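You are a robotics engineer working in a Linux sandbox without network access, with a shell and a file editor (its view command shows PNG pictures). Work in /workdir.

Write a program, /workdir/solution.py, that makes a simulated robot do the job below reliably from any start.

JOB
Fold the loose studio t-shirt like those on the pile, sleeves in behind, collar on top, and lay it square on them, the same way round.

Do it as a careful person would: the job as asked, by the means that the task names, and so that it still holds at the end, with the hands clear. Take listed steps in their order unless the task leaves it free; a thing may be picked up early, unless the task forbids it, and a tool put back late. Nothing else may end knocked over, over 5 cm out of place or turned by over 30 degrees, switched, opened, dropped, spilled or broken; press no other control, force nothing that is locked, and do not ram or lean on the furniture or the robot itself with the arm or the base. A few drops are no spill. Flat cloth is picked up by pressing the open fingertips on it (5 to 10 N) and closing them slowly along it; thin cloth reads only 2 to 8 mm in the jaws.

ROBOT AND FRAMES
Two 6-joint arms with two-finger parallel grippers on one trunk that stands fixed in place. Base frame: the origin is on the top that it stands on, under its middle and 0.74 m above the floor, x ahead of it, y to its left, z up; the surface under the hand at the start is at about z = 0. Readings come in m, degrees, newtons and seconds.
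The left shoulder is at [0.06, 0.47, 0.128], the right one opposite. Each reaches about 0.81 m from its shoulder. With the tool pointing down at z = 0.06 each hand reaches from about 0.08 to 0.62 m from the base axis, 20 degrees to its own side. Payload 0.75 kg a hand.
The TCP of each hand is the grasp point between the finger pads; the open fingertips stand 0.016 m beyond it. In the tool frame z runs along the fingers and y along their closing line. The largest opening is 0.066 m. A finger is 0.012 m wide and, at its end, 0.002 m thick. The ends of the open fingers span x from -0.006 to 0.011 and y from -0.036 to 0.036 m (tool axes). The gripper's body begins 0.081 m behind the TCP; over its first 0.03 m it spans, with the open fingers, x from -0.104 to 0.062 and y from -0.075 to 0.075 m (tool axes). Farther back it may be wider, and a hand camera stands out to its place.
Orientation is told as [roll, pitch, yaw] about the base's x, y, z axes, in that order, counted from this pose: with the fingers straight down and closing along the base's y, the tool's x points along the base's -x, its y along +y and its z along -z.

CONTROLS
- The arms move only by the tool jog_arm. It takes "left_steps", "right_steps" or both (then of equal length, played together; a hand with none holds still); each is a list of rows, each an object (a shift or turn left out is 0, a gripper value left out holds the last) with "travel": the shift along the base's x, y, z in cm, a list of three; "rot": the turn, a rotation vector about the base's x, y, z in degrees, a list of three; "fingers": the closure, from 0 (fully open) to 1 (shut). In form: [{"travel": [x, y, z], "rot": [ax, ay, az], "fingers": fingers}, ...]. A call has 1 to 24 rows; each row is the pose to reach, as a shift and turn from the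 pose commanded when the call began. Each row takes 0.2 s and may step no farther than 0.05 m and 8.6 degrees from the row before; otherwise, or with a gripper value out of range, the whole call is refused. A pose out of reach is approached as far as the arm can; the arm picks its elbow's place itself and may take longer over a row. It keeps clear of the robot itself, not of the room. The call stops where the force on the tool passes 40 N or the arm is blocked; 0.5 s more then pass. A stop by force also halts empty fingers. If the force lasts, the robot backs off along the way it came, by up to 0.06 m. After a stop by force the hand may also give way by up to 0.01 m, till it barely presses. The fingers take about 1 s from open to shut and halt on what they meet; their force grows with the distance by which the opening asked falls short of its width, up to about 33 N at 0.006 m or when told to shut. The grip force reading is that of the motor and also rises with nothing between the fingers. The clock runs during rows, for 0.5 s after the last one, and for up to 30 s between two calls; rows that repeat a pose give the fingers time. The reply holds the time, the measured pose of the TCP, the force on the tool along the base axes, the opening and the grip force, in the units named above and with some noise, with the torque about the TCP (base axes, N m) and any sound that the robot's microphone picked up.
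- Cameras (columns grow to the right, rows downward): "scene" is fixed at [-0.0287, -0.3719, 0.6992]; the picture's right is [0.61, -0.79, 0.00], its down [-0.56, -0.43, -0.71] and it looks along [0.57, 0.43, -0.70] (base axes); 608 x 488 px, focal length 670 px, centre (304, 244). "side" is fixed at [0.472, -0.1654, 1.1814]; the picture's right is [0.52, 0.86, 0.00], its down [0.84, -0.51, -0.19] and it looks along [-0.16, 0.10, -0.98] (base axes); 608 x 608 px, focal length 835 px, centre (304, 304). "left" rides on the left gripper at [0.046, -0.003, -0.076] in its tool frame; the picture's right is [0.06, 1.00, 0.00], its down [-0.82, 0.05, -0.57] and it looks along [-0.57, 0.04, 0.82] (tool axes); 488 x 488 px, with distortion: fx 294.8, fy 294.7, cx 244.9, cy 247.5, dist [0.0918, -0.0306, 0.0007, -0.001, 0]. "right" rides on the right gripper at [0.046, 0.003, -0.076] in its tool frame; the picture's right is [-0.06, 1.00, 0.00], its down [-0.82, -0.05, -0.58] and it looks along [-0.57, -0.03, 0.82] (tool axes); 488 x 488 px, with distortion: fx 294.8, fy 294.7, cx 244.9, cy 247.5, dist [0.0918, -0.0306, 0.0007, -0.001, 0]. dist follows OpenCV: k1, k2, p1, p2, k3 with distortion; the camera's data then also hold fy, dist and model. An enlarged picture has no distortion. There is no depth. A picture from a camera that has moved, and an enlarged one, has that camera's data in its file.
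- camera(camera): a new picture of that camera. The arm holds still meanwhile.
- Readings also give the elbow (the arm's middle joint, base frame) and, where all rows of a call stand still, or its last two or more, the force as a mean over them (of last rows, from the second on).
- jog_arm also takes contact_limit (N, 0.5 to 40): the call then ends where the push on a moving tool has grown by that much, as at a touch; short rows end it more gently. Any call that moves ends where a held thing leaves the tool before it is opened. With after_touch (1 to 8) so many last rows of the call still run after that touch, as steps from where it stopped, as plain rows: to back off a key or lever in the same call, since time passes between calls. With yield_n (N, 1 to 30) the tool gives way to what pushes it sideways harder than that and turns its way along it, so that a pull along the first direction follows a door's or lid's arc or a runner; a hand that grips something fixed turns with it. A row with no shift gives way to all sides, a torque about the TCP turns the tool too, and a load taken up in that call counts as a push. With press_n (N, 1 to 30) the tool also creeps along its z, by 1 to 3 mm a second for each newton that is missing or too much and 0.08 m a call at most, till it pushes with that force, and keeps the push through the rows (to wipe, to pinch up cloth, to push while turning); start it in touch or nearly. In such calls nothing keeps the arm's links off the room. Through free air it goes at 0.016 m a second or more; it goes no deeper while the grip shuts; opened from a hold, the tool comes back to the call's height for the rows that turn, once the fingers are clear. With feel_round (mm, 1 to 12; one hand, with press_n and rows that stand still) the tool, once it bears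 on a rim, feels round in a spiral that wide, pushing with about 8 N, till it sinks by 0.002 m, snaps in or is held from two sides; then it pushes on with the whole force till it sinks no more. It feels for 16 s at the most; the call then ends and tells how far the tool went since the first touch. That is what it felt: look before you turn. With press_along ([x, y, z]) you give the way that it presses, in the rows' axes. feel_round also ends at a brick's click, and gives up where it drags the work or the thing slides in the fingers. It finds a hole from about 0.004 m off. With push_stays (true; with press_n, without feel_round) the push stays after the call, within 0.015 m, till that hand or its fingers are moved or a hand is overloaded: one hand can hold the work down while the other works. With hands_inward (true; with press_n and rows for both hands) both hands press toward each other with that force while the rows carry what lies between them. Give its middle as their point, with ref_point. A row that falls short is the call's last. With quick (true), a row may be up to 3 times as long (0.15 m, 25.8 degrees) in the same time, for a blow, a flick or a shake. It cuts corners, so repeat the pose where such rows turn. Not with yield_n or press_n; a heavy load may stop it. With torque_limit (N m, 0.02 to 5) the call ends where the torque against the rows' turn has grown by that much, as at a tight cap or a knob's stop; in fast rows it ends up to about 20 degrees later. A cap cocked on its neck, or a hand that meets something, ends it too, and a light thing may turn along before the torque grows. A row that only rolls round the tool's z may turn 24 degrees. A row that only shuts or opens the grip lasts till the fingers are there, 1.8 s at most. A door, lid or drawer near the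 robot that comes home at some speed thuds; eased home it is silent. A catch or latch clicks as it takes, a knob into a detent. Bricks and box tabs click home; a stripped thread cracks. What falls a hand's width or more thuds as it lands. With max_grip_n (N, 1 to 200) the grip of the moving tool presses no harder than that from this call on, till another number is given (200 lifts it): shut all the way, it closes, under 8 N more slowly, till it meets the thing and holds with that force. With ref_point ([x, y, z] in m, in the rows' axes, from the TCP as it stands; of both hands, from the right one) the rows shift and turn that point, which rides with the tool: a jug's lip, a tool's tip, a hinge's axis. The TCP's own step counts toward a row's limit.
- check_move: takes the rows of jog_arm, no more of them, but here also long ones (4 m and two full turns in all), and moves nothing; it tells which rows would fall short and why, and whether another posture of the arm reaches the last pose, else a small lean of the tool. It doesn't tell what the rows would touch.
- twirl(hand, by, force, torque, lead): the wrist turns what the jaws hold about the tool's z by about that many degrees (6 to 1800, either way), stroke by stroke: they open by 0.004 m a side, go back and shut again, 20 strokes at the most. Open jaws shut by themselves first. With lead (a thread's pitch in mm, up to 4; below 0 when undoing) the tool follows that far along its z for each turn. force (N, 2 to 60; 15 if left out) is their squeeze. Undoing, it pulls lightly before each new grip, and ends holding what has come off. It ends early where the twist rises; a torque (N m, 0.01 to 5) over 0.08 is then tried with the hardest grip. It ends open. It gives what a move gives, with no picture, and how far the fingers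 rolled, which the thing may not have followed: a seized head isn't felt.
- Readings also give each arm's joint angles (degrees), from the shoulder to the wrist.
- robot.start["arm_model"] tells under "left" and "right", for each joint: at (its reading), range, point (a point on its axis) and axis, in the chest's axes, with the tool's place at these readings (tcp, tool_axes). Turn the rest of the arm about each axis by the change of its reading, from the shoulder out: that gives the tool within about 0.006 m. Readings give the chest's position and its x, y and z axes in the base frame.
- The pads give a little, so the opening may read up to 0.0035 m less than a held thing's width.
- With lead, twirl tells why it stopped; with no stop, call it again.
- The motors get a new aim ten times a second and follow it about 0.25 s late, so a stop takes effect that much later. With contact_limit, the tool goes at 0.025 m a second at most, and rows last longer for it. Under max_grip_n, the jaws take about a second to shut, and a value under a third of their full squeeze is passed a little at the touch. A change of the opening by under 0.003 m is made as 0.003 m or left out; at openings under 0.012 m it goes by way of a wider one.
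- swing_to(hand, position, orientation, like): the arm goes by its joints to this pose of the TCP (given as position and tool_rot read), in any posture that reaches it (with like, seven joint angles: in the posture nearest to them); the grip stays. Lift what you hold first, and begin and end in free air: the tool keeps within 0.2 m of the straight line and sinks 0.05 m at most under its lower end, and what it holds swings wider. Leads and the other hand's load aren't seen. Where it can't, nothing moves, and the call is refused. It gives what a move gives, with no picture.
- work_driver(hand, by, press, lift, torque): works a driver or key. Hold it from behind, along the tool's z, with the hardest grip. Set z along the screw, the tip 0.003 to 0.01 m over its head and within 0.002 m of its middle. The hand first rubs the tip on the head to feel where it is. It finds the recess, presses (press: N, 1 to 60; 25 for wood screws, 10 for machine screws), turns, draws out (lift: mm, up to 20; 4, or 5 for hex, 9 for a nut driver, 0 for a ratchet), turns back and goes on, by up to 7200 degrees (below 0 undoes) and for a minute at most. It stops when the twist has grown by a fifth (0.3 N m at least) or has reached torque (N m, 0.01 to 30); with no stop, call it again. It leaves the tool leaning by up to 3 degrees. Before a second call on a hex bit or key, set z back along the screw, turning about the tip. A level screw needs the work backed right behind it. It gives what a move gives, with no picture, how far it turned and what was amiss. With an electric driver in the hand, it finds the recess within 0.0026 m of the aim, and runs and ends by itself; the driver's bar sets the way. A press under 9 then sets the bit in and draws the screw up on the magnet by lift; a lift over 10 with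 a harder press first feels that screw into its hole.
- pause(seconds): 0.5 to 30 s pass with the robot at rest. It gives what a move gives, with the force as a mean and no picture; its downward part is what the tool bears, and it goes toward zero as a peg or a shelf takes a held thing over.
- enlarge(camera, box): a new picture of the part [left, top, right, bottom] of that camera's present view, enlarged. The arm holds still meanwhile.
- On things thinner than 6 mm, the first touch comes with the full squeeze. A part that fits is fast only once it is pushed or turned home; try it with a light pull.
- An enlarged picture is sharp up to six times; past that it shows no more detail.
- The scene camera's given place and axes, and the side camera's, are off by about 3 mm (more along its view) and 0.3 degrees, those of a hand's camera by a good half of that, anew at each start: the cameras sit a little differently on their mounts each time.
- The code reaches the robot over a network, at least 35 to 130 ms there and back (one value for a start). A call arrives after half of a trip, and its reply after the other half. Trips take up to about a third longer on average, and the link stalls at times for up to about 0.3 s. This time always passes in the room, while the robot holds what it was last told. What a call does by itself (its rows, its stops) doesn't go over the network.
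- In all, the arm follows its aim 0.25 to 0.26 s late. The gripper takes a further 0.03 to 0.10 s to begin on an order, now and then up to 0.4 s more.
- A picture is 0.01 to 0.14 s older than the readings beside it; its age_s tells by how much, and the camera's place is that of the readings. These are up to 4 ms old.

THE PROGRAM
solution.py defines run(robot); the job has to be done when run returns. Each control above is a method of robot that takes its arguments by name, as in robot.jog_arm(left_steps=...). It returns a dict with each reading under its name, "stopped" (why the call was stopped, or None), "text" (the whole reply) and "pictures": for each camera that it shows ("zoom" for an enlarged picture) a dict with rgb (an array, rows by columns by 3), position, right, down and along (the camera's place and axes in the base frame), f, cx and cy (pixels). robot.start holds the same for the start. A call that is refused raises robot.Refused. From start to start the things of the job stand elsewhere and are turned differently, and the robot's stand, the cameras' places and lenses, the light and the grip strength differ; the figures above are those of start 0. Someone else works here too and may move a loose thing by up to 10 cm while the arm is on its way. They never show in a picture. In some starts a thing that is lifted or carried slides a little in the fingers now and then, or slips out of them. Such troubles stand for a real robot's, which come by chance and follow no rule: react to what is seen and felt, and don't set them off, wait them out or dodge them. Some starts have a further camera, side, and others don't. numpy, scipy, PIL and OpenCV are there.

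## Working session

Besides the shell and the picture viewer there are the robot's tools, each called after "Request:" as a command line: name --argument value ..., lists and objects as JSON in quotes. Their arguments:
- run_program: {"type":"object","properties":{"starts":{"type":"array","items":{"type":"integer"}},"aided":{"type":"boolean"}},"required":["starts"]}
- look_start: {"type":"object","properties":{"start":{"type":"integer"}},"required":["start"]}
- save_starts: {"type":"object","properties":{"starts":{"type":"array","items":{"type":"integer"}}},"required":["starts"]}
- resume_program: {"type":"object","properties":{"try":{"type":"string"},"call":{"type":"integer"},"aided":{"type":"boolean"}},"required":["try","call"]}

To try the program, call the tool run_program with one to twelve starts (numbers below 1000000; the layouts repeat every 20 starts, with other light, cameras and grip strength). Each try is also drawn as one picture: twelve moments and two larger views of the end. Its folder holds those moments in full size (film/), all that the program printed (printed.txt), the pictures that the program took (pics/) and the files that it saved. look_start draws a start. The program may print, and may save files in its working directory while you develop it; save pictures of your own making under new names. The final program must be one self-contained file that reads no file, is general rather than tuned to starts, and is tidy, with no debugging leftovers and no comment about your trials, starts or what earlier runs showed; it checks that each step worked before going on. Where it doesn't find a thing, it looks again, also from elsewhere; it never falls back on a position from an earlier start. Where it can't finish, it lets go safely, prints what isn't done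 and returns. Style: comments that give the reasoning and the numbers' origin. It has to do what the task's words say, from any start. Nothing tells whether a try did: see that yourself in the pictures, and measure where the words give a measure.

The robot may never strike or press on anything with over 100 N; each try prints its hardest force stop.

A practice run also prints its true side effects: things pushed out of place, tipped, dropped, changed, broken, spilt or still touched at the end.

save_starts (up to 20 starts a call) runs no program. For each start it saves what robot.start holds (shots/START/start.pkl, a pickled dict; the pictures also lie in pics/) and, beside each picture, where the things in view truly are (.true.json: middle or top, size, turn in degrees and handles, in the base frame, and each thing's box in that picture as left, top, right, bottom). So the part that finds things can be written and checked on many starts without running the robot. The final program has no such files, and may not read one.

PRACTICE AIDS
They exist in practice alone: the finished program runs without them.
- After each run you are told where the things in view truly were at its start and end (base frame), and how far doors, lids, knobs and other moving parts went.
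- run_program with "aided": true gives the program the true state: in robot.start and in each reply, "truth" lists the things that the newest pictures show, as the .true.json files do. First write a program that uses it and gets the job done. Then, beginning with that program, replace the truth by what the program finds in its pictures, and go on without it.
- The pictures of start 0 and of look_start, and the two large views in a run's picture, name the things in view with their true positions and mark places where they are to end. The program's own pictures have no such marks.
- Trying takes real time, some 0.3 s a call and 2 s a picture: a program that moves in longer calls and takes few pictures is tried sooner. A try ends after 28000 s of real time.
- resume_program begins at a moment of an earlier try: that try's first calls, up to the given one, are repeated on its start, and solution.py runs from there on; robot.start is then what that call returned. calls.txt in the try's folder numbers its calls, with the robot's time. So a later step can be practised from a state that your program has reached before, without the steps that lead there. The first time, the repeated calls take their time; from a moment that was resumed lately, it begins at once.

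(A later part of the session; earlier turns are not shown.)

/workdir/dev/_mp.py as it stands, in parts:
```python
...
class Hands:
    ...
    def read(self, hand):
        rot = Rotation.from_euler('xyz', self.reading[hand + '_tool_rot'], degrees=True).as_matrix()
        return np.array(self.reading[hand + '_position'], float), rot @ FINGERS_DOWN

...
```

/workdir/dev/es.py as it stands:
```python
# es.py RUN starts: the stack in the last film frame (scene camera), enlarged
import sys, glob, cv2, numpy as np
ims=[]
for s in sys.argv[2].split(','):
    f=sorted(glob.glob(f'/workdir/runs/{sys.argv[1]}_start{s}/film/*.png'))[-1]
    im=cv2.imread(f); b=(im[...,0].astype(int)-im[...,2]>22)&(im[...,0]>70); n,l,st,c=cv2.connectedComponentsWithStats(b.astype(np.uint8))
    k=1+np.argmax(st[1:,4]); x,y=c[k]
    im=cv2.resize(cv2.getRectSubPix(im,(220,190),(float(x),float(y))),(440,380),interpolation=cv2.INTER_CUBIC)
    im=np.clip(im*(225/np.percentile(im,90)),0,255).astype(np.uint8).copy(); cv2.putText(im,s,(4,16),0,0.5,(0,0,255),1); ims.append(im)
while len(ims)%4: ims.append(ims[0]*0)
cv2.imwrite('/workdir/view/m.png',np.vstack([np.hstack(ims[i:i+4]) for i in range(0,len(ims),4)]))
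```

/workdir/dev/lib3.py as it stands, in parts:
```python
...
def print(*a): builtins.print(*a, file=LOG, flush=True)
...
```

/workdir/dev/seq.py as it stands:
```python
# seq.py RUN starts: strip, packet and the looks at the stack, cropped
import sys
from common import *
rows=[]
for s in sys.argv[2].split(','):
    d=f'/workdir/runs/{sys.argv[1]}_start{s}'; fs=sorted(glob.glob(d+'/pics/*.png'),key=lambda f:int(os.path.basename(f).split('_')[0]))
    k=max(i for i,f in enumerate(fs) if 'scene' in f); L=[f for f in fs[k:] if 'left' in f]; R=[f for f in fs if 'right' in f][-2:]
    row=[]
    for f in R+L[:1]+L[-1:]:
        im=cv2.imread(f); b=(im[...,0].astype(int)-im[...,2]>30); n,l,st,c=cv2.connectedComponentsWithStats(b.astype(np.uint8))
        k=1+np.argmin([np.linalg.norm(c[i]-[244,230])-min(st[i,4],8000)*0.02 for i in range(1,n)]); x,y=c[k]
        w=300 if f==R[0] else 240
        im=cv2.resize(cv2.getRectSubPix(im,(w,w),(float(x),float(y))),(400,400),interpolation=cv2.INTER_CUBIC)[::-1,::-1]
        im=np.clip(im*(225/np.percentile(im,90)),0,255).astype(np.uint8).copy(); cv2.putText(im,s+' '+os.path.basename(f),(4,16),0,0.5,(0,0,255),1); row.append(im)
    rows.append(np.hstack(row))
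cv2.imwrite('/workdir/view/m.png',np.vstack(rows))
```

View /workdir/view/m.png

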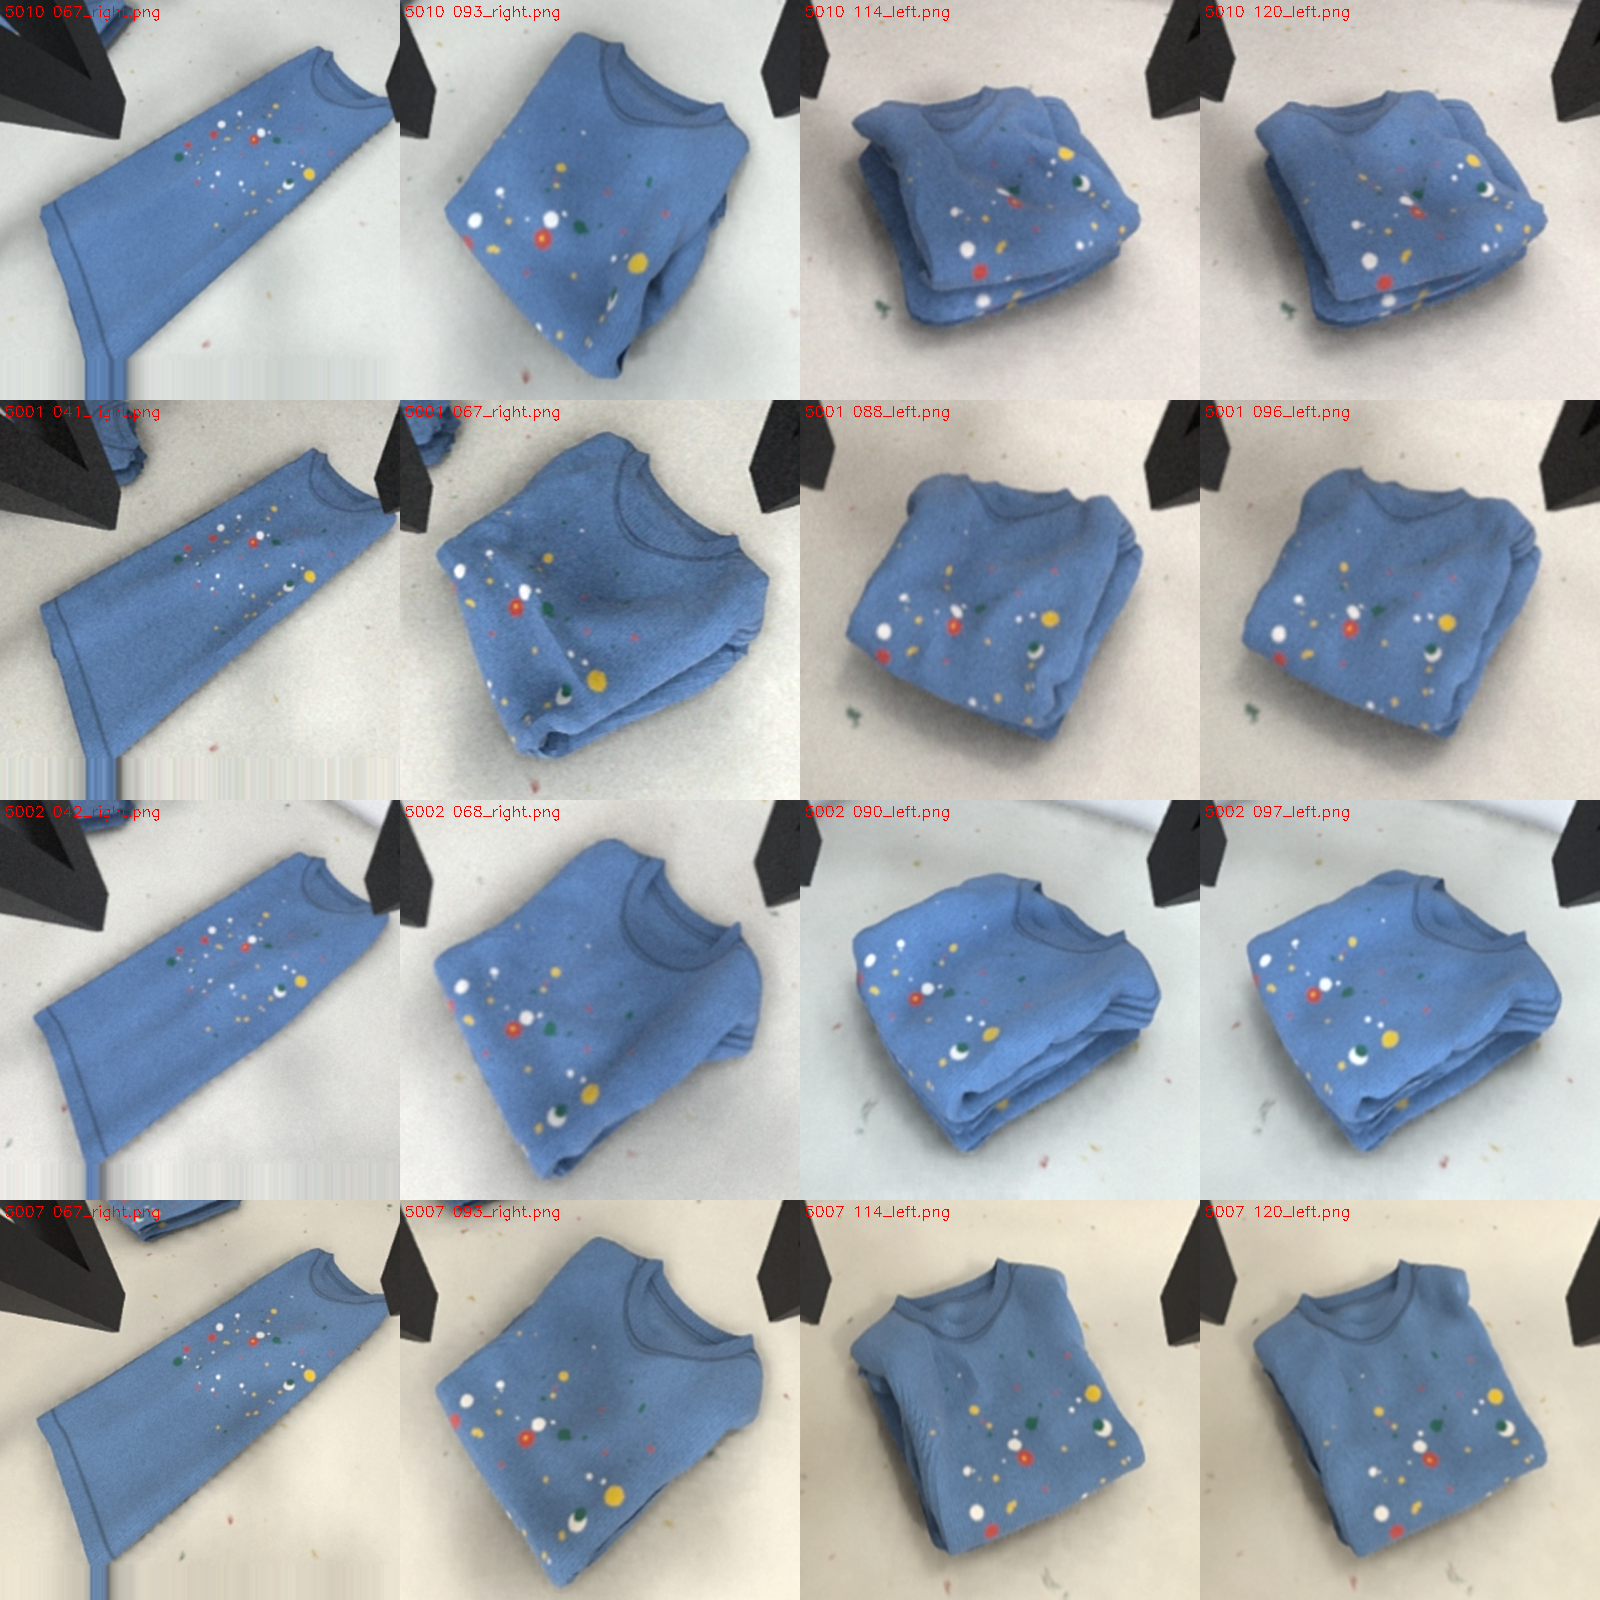

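Request:
run_program --starts '[5021,5030,5012,5013,5014,5015,5016,5017,5018,5019,5022,5027]'

```text
start 5021: the program ran to its end; ended at 118 s after 81 calls; force stops 0; side effects: none; picture: runs/060_start5021/film.png
truly, at the start (base frame, m): blue studio t-shirt middle [0.427, -0.1, 0.002], its own corners (two of the hem, then the upper outer ends) [[0.212, 0.036, 0.002], [0.233, -0.264, 0.003], [0.544, -0.322, 0.003], [0.512, 0.137, 0.003]], the middle of its top edge [0.607, -0.087, 0.002], 100% lying open; folded blue t-shirt middle [0.249, 0.219, 0.03], turned -107.0 degrees; folded blue t-shirt middle [0.249, 0.21, 0.01], turned -110.0 degrees
truly, at the end (base frame, m): blue studio t-shirt middle [0.243, 0.226, 0.054], its own corners (two of the hem, then the upper outer ends) [[0.326, 0.237, 0.045], [0.315, 0.157, 0.047], [0.3, 0.26, 0.056], [0.269, 0.164, 0.054]], the middle of its top edge [0.337, 0.192, 0.047], 27% lying open; folded blue t-shirt middle [0.249, 0.219, 0.03], turned -107.0 degrees; folded blue t-shirt middle [0.249, 0.21, 0.01], turned -110.0 degrees

start 5030: the program ran to its end; ended at 155 s after 102 calls; force stops 0; side effects: none; picture: runs/060_start5030/film.png
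truly, at the start (base frame, m): blue studio t-shirt middle [0.42, -0.146, 0.002], its own corners (two of the hem, then the upper outer ends) [[0.193, -0.032, 0.002], [0.242, -0.328, 0.002], [0.557, -0.357, 0.003], [0.481, 0.097, 0.003]], the middle of its top edge [0.597, -0.116, 0.002], 100% lying open; folded blue t-shirt middle [0.24, 0.257, 0.03], turned -55.0 degrees; folded blue t-shirt middle [0.247, 0.251, 0.01], turned -58.0 degrees
truly, at the end (base frame, m): blue studio t-shirt middle [0.227, 0.263, 0.052], its own corners (two of the hem, then the upper outer ends) [[0.277, 0.342, 0.043], [0.328, 0.276, 0.046], [0.241, 0.311, 0.048], [0.291, 0.265, 0.053]], the middle of its top edge [0.309, 0.32, 0.042], 28% lying open; folded blue t-shirt middle [0.24, 0.257, 0.03], turned -55.0 degrees; folded blue t-shirt middle [0.247, 0.251, 0.01], turned -58.0 degrees

start 5012: the program ran to its end; ended at 143 s after 100 calls; force stops 0; side effects: none; picture: runs/060_start5012/film.png
truly, at the start (base frame, m): blue studio t-shirt middle [0.37, -0.194, 0.002], its own corners (two of the hem, then the upper outer ends) [[0.149, -0.068, 0.002], [0.183, -0.368, 0.002], [0.496, -0.411, 0.003], [0.444, 0.046, 0.003]], the middle of its top edge [0.549, -0.174, 0.002], 100% lying open; folded blue t-shirt middle [0.264, 0.213, 0.03], turned -59.0 degrees; folded blue t-shirt middle [0.271, 0.21, 0.01], turned -62.0 degrees
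truly, at the end (base frame, m): blue studio t-shirt middle [0.257, 0.206, 0.053], its own corners (two of the hem, then the upper outer ends) [[0.308, 0.287, 0.048], [0.342, 0.22, 0.046], [0.264, 0.263, 0.052], [0.323, 0.191, 0.059]], the middle of its top edge [0.349, 0.255, 0.042], 28% lying open; folded blue t-shirt middle [0.264, 0.213, 0.03], turned -59.0 degrees; folded blue t-shirt middle [0.271, 0.21, 0.01], turned -62.0 degrees

start 5013: the program ran to its end; ended at 153 s after 102 calls; force stops 0; side effects: none; picture: runs/060_start5013/film.png
truly, at the start (base frame, m): blue studio t-shirt middle [0.398, -0.153, 0.002], its own corners (two of the hem, then the upper outer ends) [[0.187, -0.01, 0.002], [0.199, -0.311, 0.002], [0.507, -0.379, 0.003], [0.49, 0.081, 0.003]], the middle of its top edge [0.578, -0.146, 0.002], 100% lying open; folded blue t-shirt middle [0.223, 0.242, 0.03], turned -113.0 degrees; folded blue t-shirt middle [0.222, 0.233, 0.01], turned -116.0 degrees
truly, at the end (base frame, m): blue studio t-shirt middle [0.207, 0.25, 0.053], its own corners (two of the hem, then the upper outer ends) [[0.309, 0.244, 0.05], [0.281, 0.176, 0.047], [0.241, 0.316, 0.046], [0.212, 0.196, 0.054]], the middle of its top edge [0.296, 0.218, 0.043], 26% lying open; folded blue t-shirt middle [0.223, 0.243, 0.03], turned -113.0 degrees; folded blue t-shirt middle [0.222, 0.233, 0.01], turned -116.0 degrees

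start 5014: the program ran to its end; ended at 113 s after 81 calls; force stops 0; side effects: none; picture: runs/060_start5014/film.png
truly, at the start (base frame, m): blue studio t-shirt middle [0.392, -0.082, 0.002], its own corners (two of the hem, then the upper outer ends) [[0.174, 0.05, 0.002], [0.201, -0.25, 0.002], [0.513, -0.302, 0.003], [0.471, 0.157, 0.003]], the middle of its top edge [0.571, -0.065, 0.002], 100% lying open; folded blue t-shirt middle [0.196, 0.229, 0.03], turned -86.0 degrees; folded blue t-shirt middle [0.203, 0.223, 0.01], turned -89.0 degrees
truly, at the end (base frame, m): blue studio t-shirt middle [0.188, 0.243, 0.052], its own corners (two of the hem, then the upper outer ends) [[0.269, 0.288, 0.043], [0.277, 0.167, 0.053], [0.233, 0.262, 0.046], [0.236, 0.203, 0.051]], the middle of its top edge [0.285, 0.261, 0.043], 30% lying open; folded blue t-shirt middle [0.196, 0.229, 0.03], turned -86.0 degrees; folded blue t-shirt middle [0.203, 0.223, 0.01], turned -89.0 degrees; measuring jug middle [0.538, -0.72, 0.243], turned -90.0 degrees

start 5015: the program ran to its end; ended at 130 s after 81 calls; force stops 0; side effects: none; picture: runs/060_start5015/film.png
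truly, at the start (base frame, m): blue studio t-shirt middle [0.349, -0.095, 0.002], its own corners (two of the hem, then the upper outer ends) [[0.143, 0.054, 0.002], [0.145, -0.247, 0.002], [0.452, -0.324, 0.003], [0.448, 0.136, 0.003]], the middle of its top edge [0.529, -0.093, 0.002], 100% lying open; folded blue t-shirt middle [0.355, 0.353, 0.03], turned -117.0 degrees; folded blue t-shirt middle [0.352, 0.344, 0.01], turned -119.0 degrees
truly, at the end (base frame, m): blue studio t-shirt middle [0.342, 0.349, 0.052], its own corners (two of the hem, then the upper outer ends) [[0.441, 0.353, 0.047], [0.391, 0.274, 0.049], [0.396, 0.349, 0.046], [0.38, 0.302, 0.052]], the middle of its top edge [0.439, 0.319, 0.042], 29% lying open; folded blue t-shirt middle [0.355, 0.353, 0.03], turned -117.0 degrees; folded blue t-shirt middle [0.352, 0.344, 0.01], turned -119.0 degrees

start 5016: the program ran to its end; ended at 137 s after 82 calls; force stops 0; side effects: none; picture: runs/060_start5016/film.png
truly, at the start (base frame, m): blue studio t-shirt middle [0.35, -0.132, 0.002], its own corners (two of the hem, then the upper outer ends) [[0.133, 0.002, 0.002], [0.158, -0.298, 0.002], [0.469, -0.353, 0.003], [0.432, 0.106, 0.003]], the middle of its top edge [0.529, -0.117, 0.002], 100% lying open; folded blue t-shirt middle [0.325, 0.286, 0.03], turned -68.0 degrees; folded blue t-shirt middle [0.332, 0.287, 0.01], turned -70.0 degrees
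truly, at the end (base frame, m): blue studio t-shirt middle [0.318, 0.284, 0.053], its own corners (two of the hem, then the upper outer ends) [[0.386, 0.357, 0.042], [0.405, 0.278, 0.046], [0.363, 0.316, 0.046], [0.372, 0.247, 0.064]], the middle of its top edge [0.414, 0.33, 0.042], 28% lying open; folded blue t-shirt middle [0.325, 0.286, 0.03], turned -68.0 degrees; folded blue t-shirt middle [0.332, 0.287, 0.01], turned -70.0 degrees

start 5017: the program ran to its end; ended at 125 s after 81 calls; force stops 0; side effects: none; picture: runs/060_start5017/film.png
truly, at the start (base frame, m): blue studio t-shirt middle [0.423, -0.089, 0.002], its own corners (two of the hem, then the upper outer ends) [[0.201, 0.035, 0.002], [0.237, -0.263, 0.002], [0.551, -0.306, 0.003], [0.495, 0.151, 0.003]], the middle of its top edge [0.602, -0.068, 0.002], 100% lying open; folded blue t-shirt middle [0.307, 0.305, 0.03], turned -94.0 degrees; folded blue t-shirt middle [0.312, 0.298, 0.01], turned -96.0 degrees
truly, at the end (base frame, m): blue studio t-shirt middle [0.299, 0.311, 0.052], its own corners (two of the hem, then the upper outer ends) [[0.388, 0.351, 0.046], [0.372, 0.254, 0.05], [0.354, 0.317, 0.046], [0.345, 0.272, 0.055]], the middle of its top edge [0.405, 0.334, 0.043], 30% lying open; folded blue t-shirt middle [0.307, 0.305, 0.03], turned -94.0 degrees; folded blue t-shirt middle [0.312, 0.298, 0.01], turned -96.0 degrees

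start 5018: the program ran to its end; ended at 140 s after 100 calls; force stops 0; side effects: none; picture: runs/060_start5018/film.png
truly, at the start (base frame, m): blue studio t-shirt middle [0.457, -0.147, 0.002], its own corners (two of the hem, then the upper outer ends) [[0.243, -0.009, 0.002], [0.262, -0.31, 0.002], [0.572, -0.37, 0.003], [0.543, 0.089, 0.003]], the middle of its top edge [0.637, -0.135, 0.002], 100% lying open; folded blue t-shirt middle [0.277, 0.237, 0.03], turned -95.0 degrees; folded blue t-shirt middle [0.282, 0.23, 0.01], turned -97.0 degrees
truly, at the end (base frame, m): blue studio t-shirt middle [0.266, 0.24, 0.053], its own corners (two of the hem, then the upper outer ends) [[0.363, 0.274, 0.047], [0.344, 0.199, 0.049], [0.327, 0.249, 0.048], [0.306, 0.2, 0.054]], the middle of its top edge [0.362, 0.252, 0.045], 27% lying open; folded blue t-shirt middle [0.277, 0.237, 0.03], turned -95.0 degrees; folded blue t-shirt middle [0.282, 0.23, 0.01], turned -97.0 degrees

start 5019: the program ran to its end; ended at 147 s after 100 calls; force stops 0; side effects: none; picture: runs/060_start5019/film.png
truly, at the start (base frame, m): blue studio t-shirt middle [0.433, -0.141, 0.002], its own corners (two of the hem, then the upper outer ends) [[0.216, -0.007, 0.002], [0.241, -0.307, 0.002], [0.552, -0.362, 0.003], [0.515, 0.097, 0.003]], the middle of its top edge [0.612, -0.126, 0.002], 100% lying open; folded blue t-shirt middle [0.299, 0.262, 0.03], turned -84.0 degrees; folded blue t-shirt middle [0.306, 0.259, 0.01], turned -87.0 degrees
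truly, at the end (base frame, m): blue studio t-shirt middle [0.287, 0.256, 0.054], its own corners (two of the hem, then the upper outer ends) [[0.37, 0.302, 0.048], [0.379, 0.247, 0.045], [0.316, 0.32, 0.061], [0.326, 0.206, 0.056]], the middle of its top edge [0.386, 0.254, 0.044], 24% lying open; folded blue t-shirt middle [0.299, 0.262, 0.03], turned -84.0 degrees; folded blue t-shirt middle [0.306, 0.259, 0.01], turned -87.0 degrees

start 5022: the program ran to its end; ended at 125 s after 81 calls; force stops 0; side effects: none; picture: runs/060_start5022/film.png
truly, at the start (base frame, m): blue studio t-shirt middle [0.302, -0.11, 0.002], its own corners (two of the hem, then the upper outer ends) [[0.106, 0.053, 0.002], [0.088, -0.248, 0.002], [0.388, -0.346, 0.003], [0.417, 0.113, 0.003]], the middle of its top edge [0.482, -0.121, 0.002], 100% lying open; folded blue t-shirt middle [0.308, 0.332, 0.03], turned -111.0 degrees; folded blue t-shirt middle [0.307, 0.323, 0.01], turned -113.0 degrees
truly, at the end (base frame, m): blue studio t-shirt middle [0.298, 0.332, 0.052], its own corners (two of the hem, then the upper outer ends) [[0.379, 0.34, 0.042], [0.366, 0.274, 0.049], [0.352, 0.361, 0.053], [0.329, 0.272, 0.056]], the middle of its top edge [0.381, 0.284, 0.046], 27% lying open; folded blue t-shirt middle [0.308, 0.332, 0.03], turned -111.0 degrees; folded blue t-shirt middle [0.307, 0.323, 0.01], turned -113.0 degrees

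start 5027: the program ran to its end; ended at 143 s after 102 calls; force stops 0; side effects: none; picture: runs/060_start5027/film.png
truly, at the start (base frame, m): blue studio t-shirt middle [0.412, -0.194, 0.002], its own corners (two of the hem, then the upper outer ends) [[0.19, -0.07, 0.002], [0.227, -0.369, 0.002], [0.54, -0.41, 0.003], [0.483, 0.046, 0.003]], the middle of its top edge [0.591, -0.172, 0.002], 100% lying open; folded blue t-shirt middle [0.419, 0.239, 0.03], turned -92.0 degrees; folded blue t-shirt middle [0.425, 0.232, 0.01], turned -95.0 degrees
truly, at the end (base frame, m): blue studio t-shirt middle [0.412, 0.232, 0.052], its own corners (two of the hem, then the upper outer ends) [[0.503, 0.312, 0.044], [0.485, 0.157, 0.05], [0.453, 0.231, 0.046], [0.457, 0.19, 0.05]], the middle of its top edge [0.514, 0.236, 0.042], 30% lying open; folded blue t-shirt middle [0.419, 0.24, 0.03], turned -92.0 degrees; folded blue t-shirt middle [0.425, 0.233, 0.01], turned -95.0 degrees
```

```bash
cd /workdir/dev && cat >> ends.txt <<E
5021 0.243 0.226 0.337 0.192
5030 0.227 0.263 0.309 0.32
5012 0.257 0.206 0.349 0.255
5013 0.207 0.25 0.296 0.218
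5014 0.188 0.243 0.285 0.261
5015 0.342 0.349 0.439 0.319
5016 0.318 0.284 0.414 0.33
5017 0.299 0.311 0.405 0.334
5018 0.266 0.24 0.362 0.252
5019 0.287 0.256 0.386 0.254
5022 0.298 0.332 0.381 0.284
5027 0.412 0.232 0.514 0.236
E
cat /workdir/runs/060_start*/printed.txt; OMP_NUM_THREADS=1 python3 uv.py 060 5021,5030,5012,5013,5014,5015,5016,5017,5018,5019,5022,5027; cp /workdir/view/m.png /workdir/view/m1.png; python3 es.py 060 5021,5030,5012,5013,5014,5015,5016,5017,5018,5019,5022,5027
```

```text
5021 outline back/front/left/right [-91  96  88 -94] true middle, neck [[-8, 5], [92, 0]]
5030 outline back/front/left/right [-106   74  102  -92] true middle, neck [[-7, 12], [93, 12]]
5012 outline back/front/left/right [-97  90  84 -86] true middle, neck [[-10, -2], [94, -8]]
5013 outline back/front/left/right [-94  93  84 -93] true middle, neck [[-18, 1], [77, 6]]
5014 outline back/front/left/right [-99  84 109 -83] true middle, neck [[-7, 15], [91, 26]]
5015 outline back/front/left/right [-102  101   84  -97] true middle, neck [[-10, -9], [90, 8]]
5016 outline back/front/left/right [-91  98  85 -89] true middle, neck [[-7, 1], [99, 7]]
5017 outline back/front/left/right [-100   96  101  -89] true middle, neck [[-8, 5], [96, 36]]
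5018 outline back/front/left/right [-94  91  98 -86] true middle, neck [[-11, 2], [83, 22]]
5019 outline back/front/left/right [-95  93  81 -85] true middle, neck [[-13, -5], [86, -17]]
5022 outline back/front/left/right [-97  79  87 -97] true middle, neck [[-9, -4], [85, -19]]
5027 outline back/front/left/right [-103   94   87 -100] true middle, neck [[-7, -7], [95, 0]]
```

View /workdir/view/m1.png

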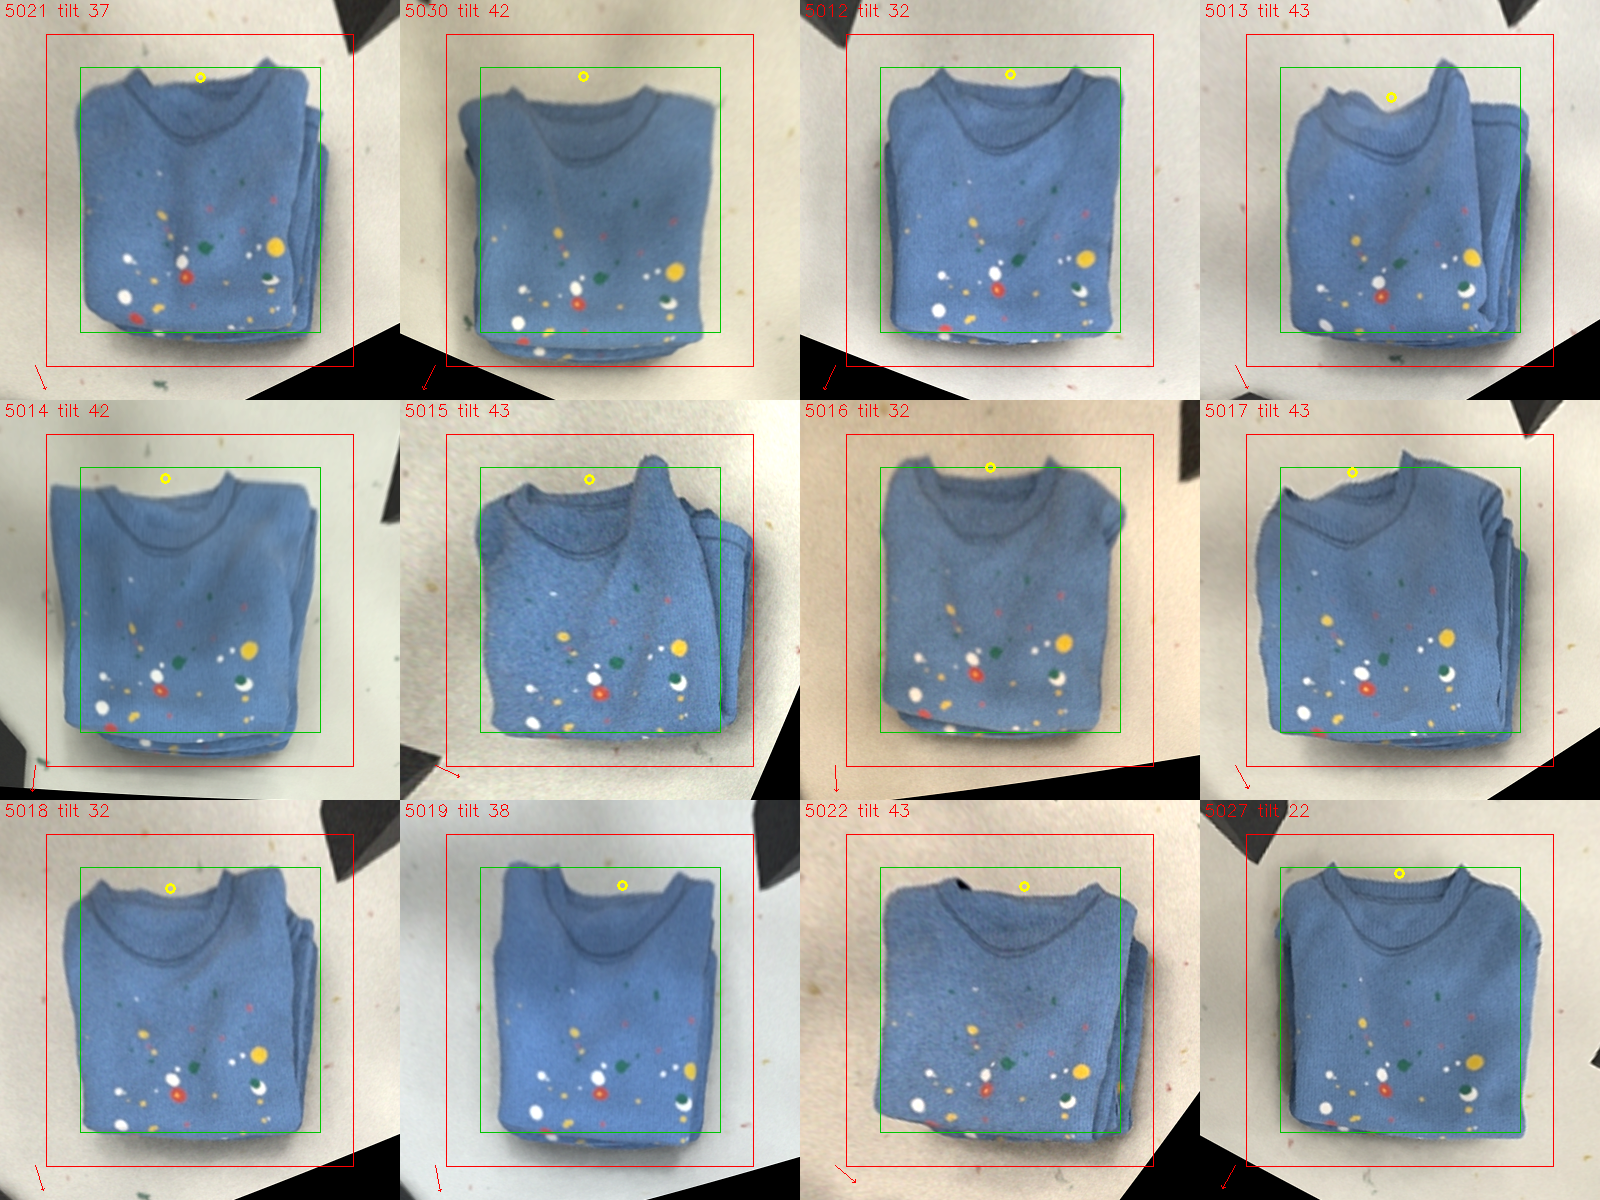

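View /workdir/view/m.png

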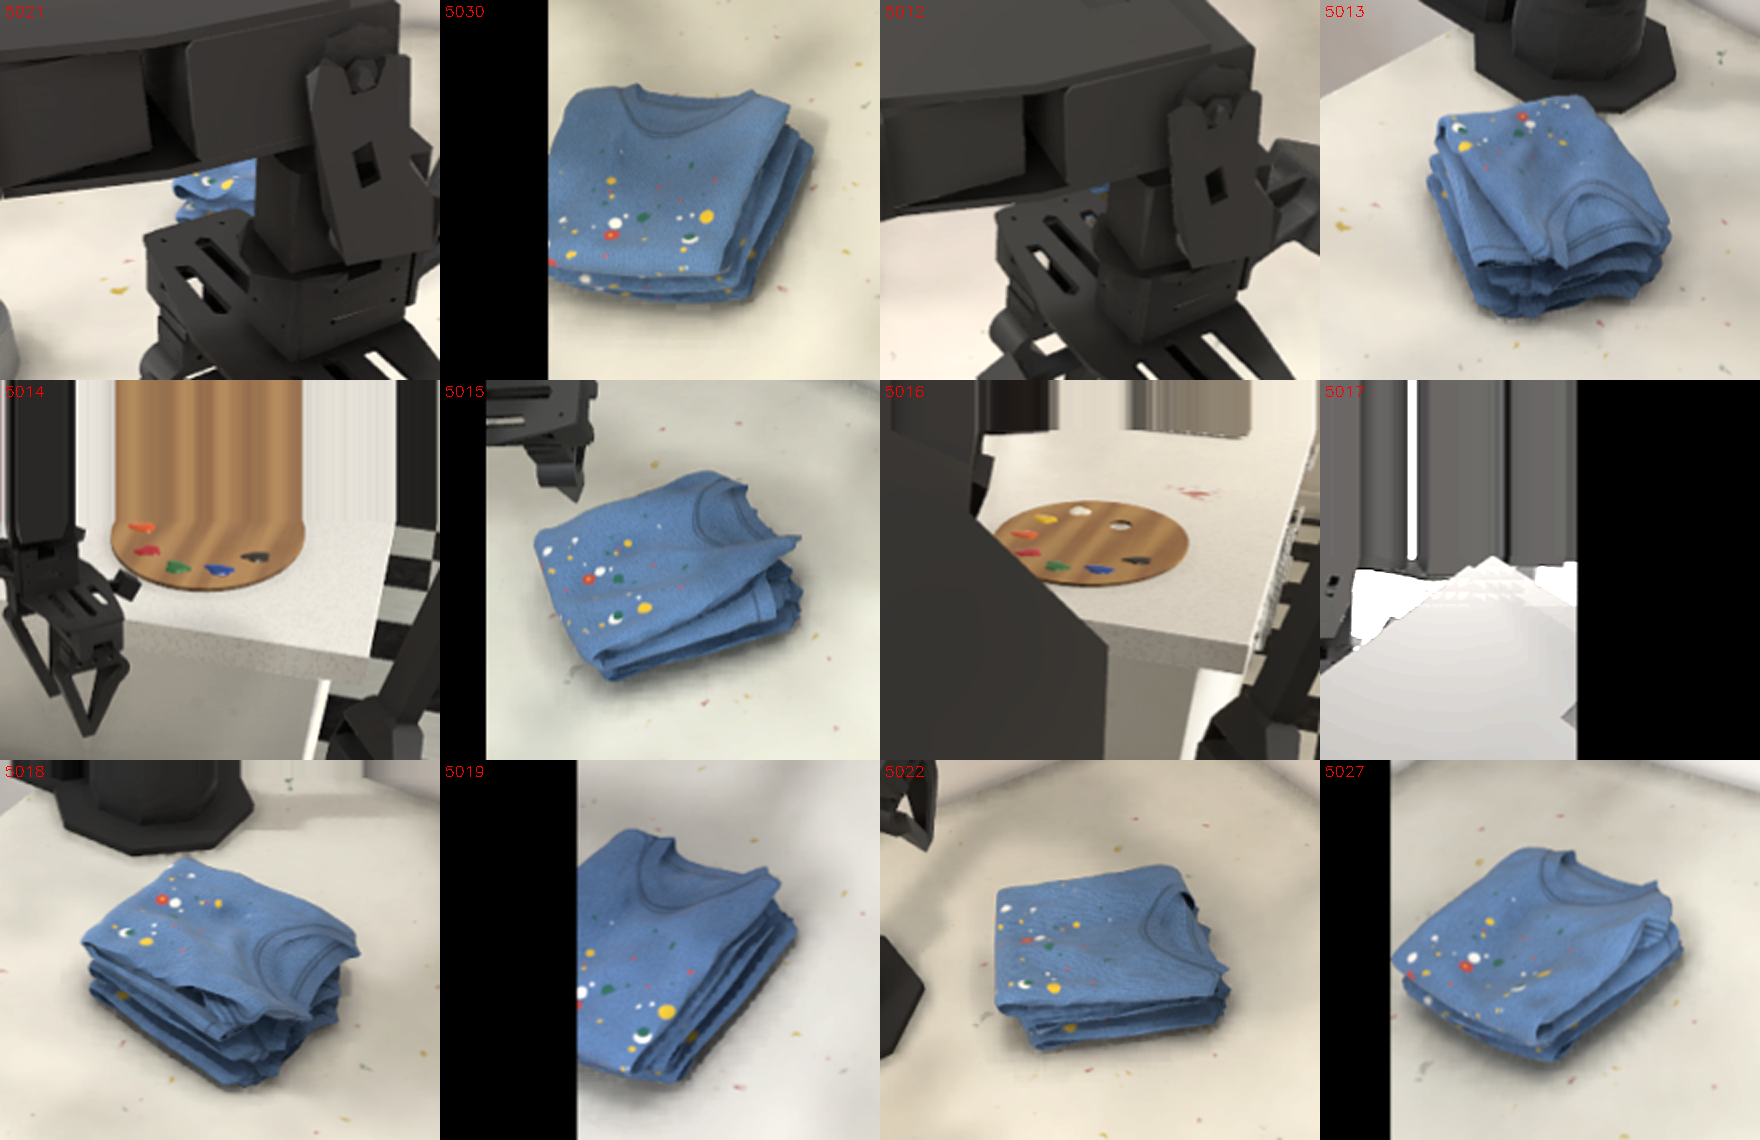

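```bash
cd /workdir/dev && python3 seq.py 060 5013,5015,5017,5018
```

```text
(no output)
```

View /workdir/view/m.png

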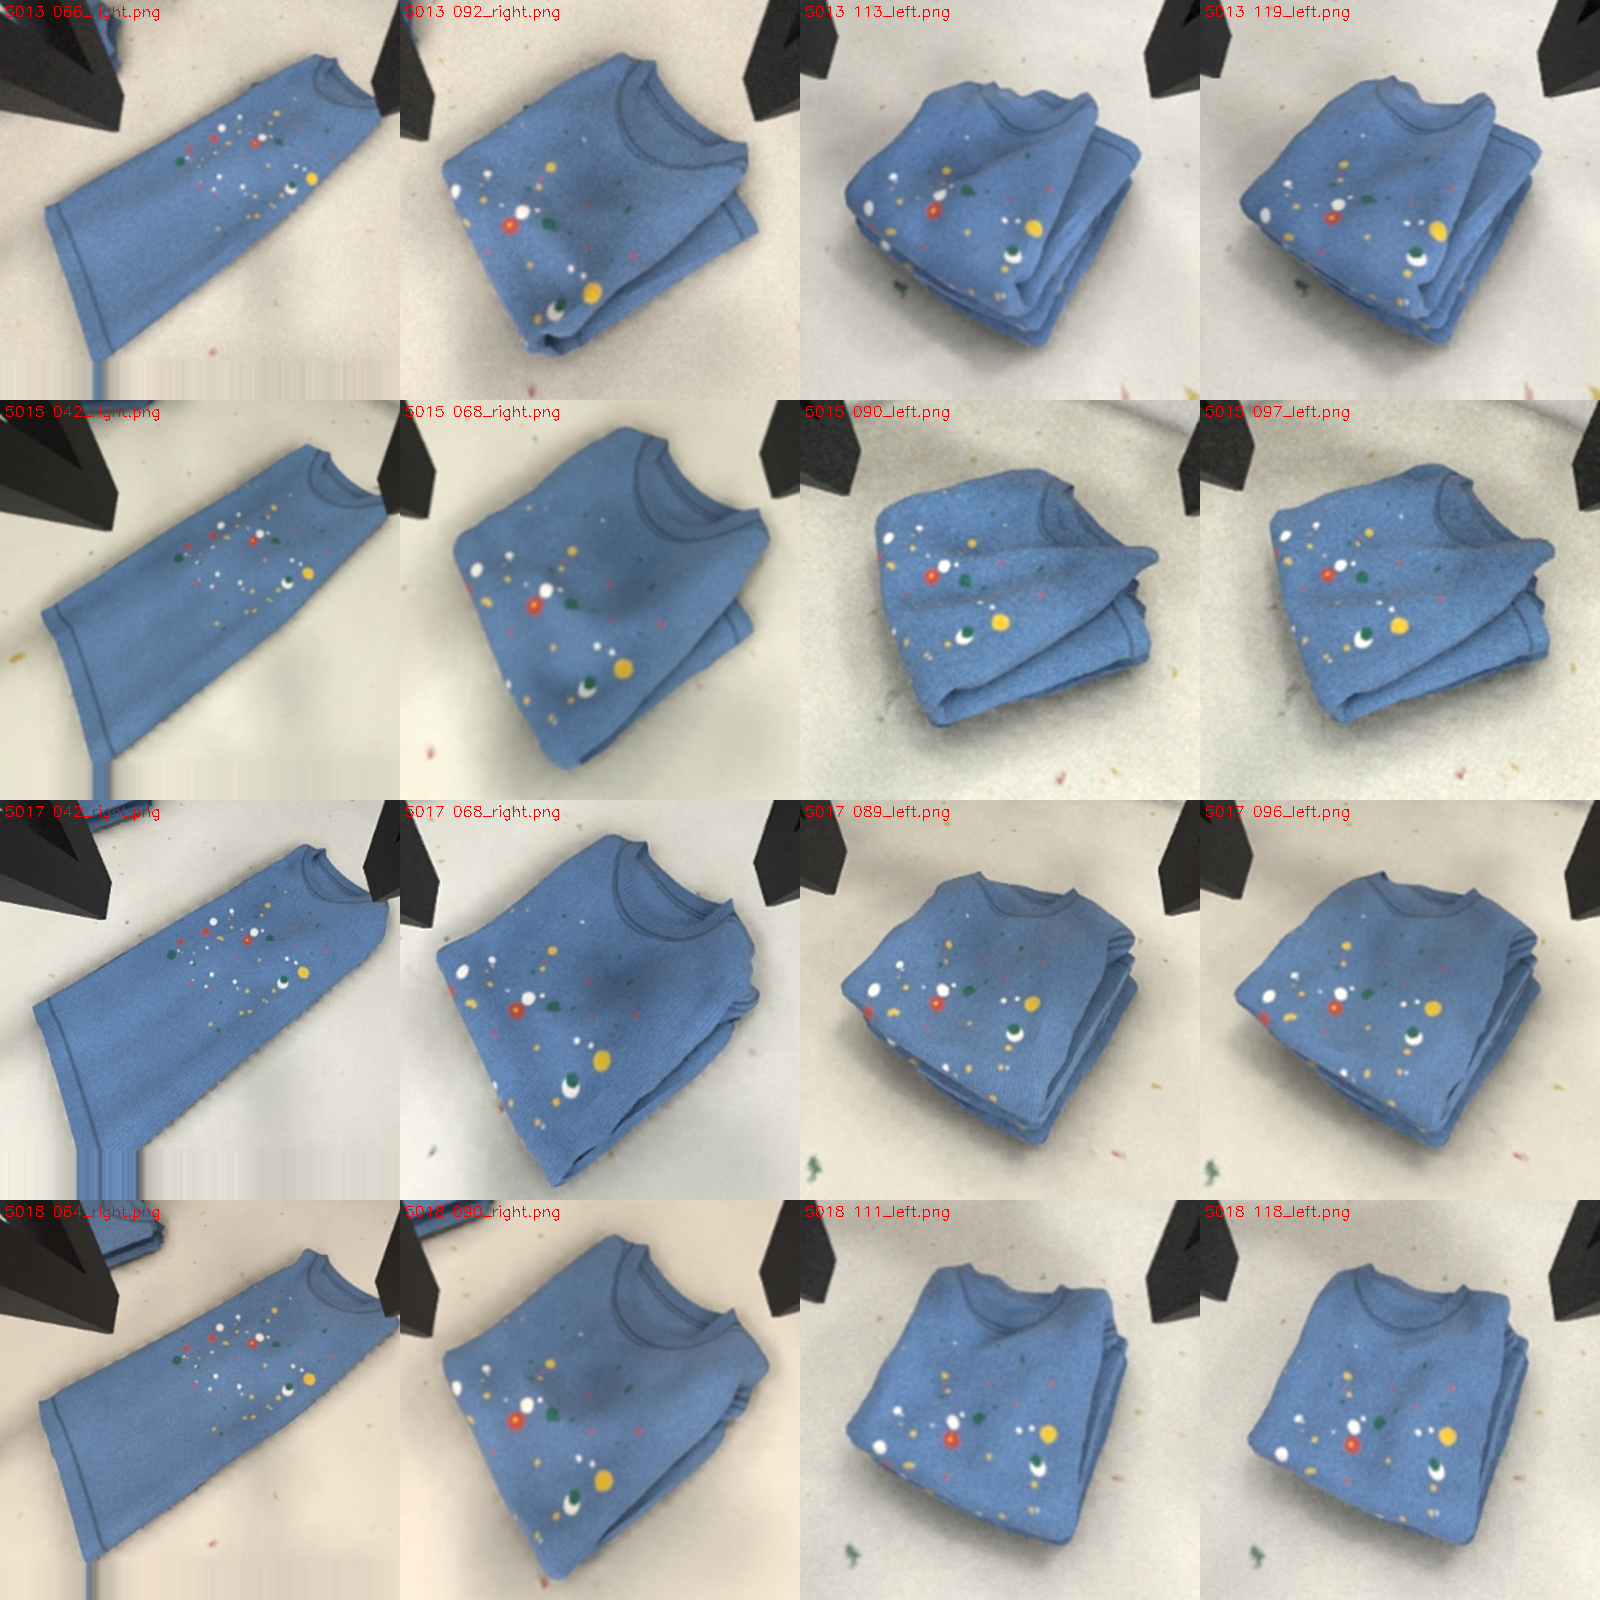

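```bash
cd /workdir/dev && cat common.py; cat > pv.py <<'E'
import sys, glob, cv2, numpy as np, os
ims=[]
for s in sys.argv[2].split(','):
    d=f'/workdir/runs/{sys.argv[1]}_start{s}'; fs=sorted(glob.glob(d+'/pics/*.png'),key=lambda f:int(os.path.basename(f).split('_')[0]))
    sc=[i for i,f in enumerate(fs) if 'scene' in f]; f=[f for f in fs[sc[-2]:sc[-1]] if 'left' in f][-1]
    im=cv2.imread(f); b=(im[...,0].astype(int)-im[...,2]>30); n,l,st,c=cv2.connectedComponentsWithStats(b.astype(np.uint8))
    k=1+np.argmin([np.linalg.norm(c[i]-[244,200])-min(st[i,4],8000)*0.02 for i in range(1,n)]); x,y=c[k]
    im=cv2.resize(cv2.getRectSubPix(im,(220,220),(float(x),float(y))),(560,560),interpolation=cv2.INTER_CUBIC)[::-1,::-1]
    ims.append(np.clip(im*(225/np.percentile(im,90)),0,255).astype(np.uint8))
cv2.imwrite('/workdir/view/m.png',np.hstack(ims))
E
python3 pv.py 060 5027,5012,5016; python3 - <<'E'
import json,glob
for f in sorted(glob.glob('/workdir/shots/7/pics/*.true.json'))[:1]+sorted(glob.glob('/workdir/shots/7/*.true.json'))[:1]:
    print(f); print(open(f).read()[:2500])
E
```

```text
import pickle,json,cv2,numpy as np,glob,os
np.set_printoptions(precision=4, suppress=True, linewidth=200)
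def load(i):
    s=pickle.load(open(f'/workdir/shots/{i}/start.pkl','rb'))
    sh=None;piles={}
    for c in s['pictures']:
        for t in json.load(open(f'/workdir/shots/{i}/pics/000_{c}.true.json'))['things']:
            if 'own_corners' in t: sh=t
            elif 'size' in t: piles[t['centre'][2]]=t
    return s,sh,[piles[k] for k in sorted(piles)]
def loadpic(f):
    p=json.load(open(f[:-4]+'.json'))
    p={k:(np.array(v) if isinstance(v,list) else v) for k,v in p.items()}
    p['rgb']=cv2.imread(f)[:,:,::-1].copy(); return p
def frame(sh):
    c=np.array(sh['own_corners'])[:,:2]; n=np.array(sh['neck'][:2])
    o=(c[0]+c[1])/2; d=(c[0]-c[1])+(c[3]-c[2]); v=d/np.linalg.norm(d); u=np.array([v[1],-v[0]])
    return o,u,v
def project(p,X):
    R=np.array([p['right'],p['down'],p['along']]); Y=(X-p['position'])@R.T
    x,y=Y[...,0]/Y[...,2],Y[...,1]/Y[...,2]
    if 'dist' in p:
        k1,k2,p1,p2,k3=p['dist']; r2=np.minimum(x*x+y*y,2.2); g=1+k1*r2+k2*r2*r2+k3*r2**3
        x,y=x*g+2*p1*x*y+p2*(r2+2*x*x),y*g+p1*(r2+2*y*y)+2*p2*x*y
    out=np.stack([x*p['f']+p['cx'],y*p.get('fy',p['f'])+p['cy']],-1)
    out[Y[...,2]<=0.01]=-1000
    return out
def ortho(p,o,u,v,ur,vr,res=0.001,z=0.002):
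    a=np.arange(ur[1],ur[0],-res); b=np.arange(vr[1],vr[0],-res)
    A,B=np.meshgrid(a,b,indexing='ij')
    X=np.concatenate([o+A[...,None]*u+B[...,None]*v,np.full(A.shape+(1,),z)],-1)
    m=project(p,X).astype(np.float32)-0.5
    return cv2.remap(p['rgb'],m[...,0],m[...,1],cv2.INTER_CUBIC)
/workdir/shots/7/pics/000_left.true.json
{"time_s": 0.0, "things": [{"name": "blue studio t-shirt", "centre": [0.412, -0.194, 0.002], "corners": [[0.483, 0.046, 0.003], [0.19, -0.07, 0.002], [0.227, -0.369, 0.002], [0.54, -0.41, 0.003]], "top_z": 0.009, "own_corners": [[0.19, -0.07, 0.002], [0.227, -0.369, 0.002], [0.54, -0.41, 0.003], [0.483, 0.046, 0.003]], "lies_open": 1.0, "neck": [0.591, -0.172, 0.002], "box": [-9, -5, 285, 348]}, {"name": "folded blue t-shirt", "centre": [0.419, 0.239, 0.03], "size": [0.18, 0.199, 0.02], "yaw": -92.0, "tilt": 0, "foot_top_z": [0.02, 0.041], "box": [365, 196, 494, 356]}, {"name": "folded blue t-shirt", "centre": [0.425, 0.232, 0.01], "size": [0.18, 0.199, 0.02], "yaw": -95.0, "tilt": 0, "foot_top_z": [-0.002, 0.022], "box": [353, 191, 493, 324]}]}
```

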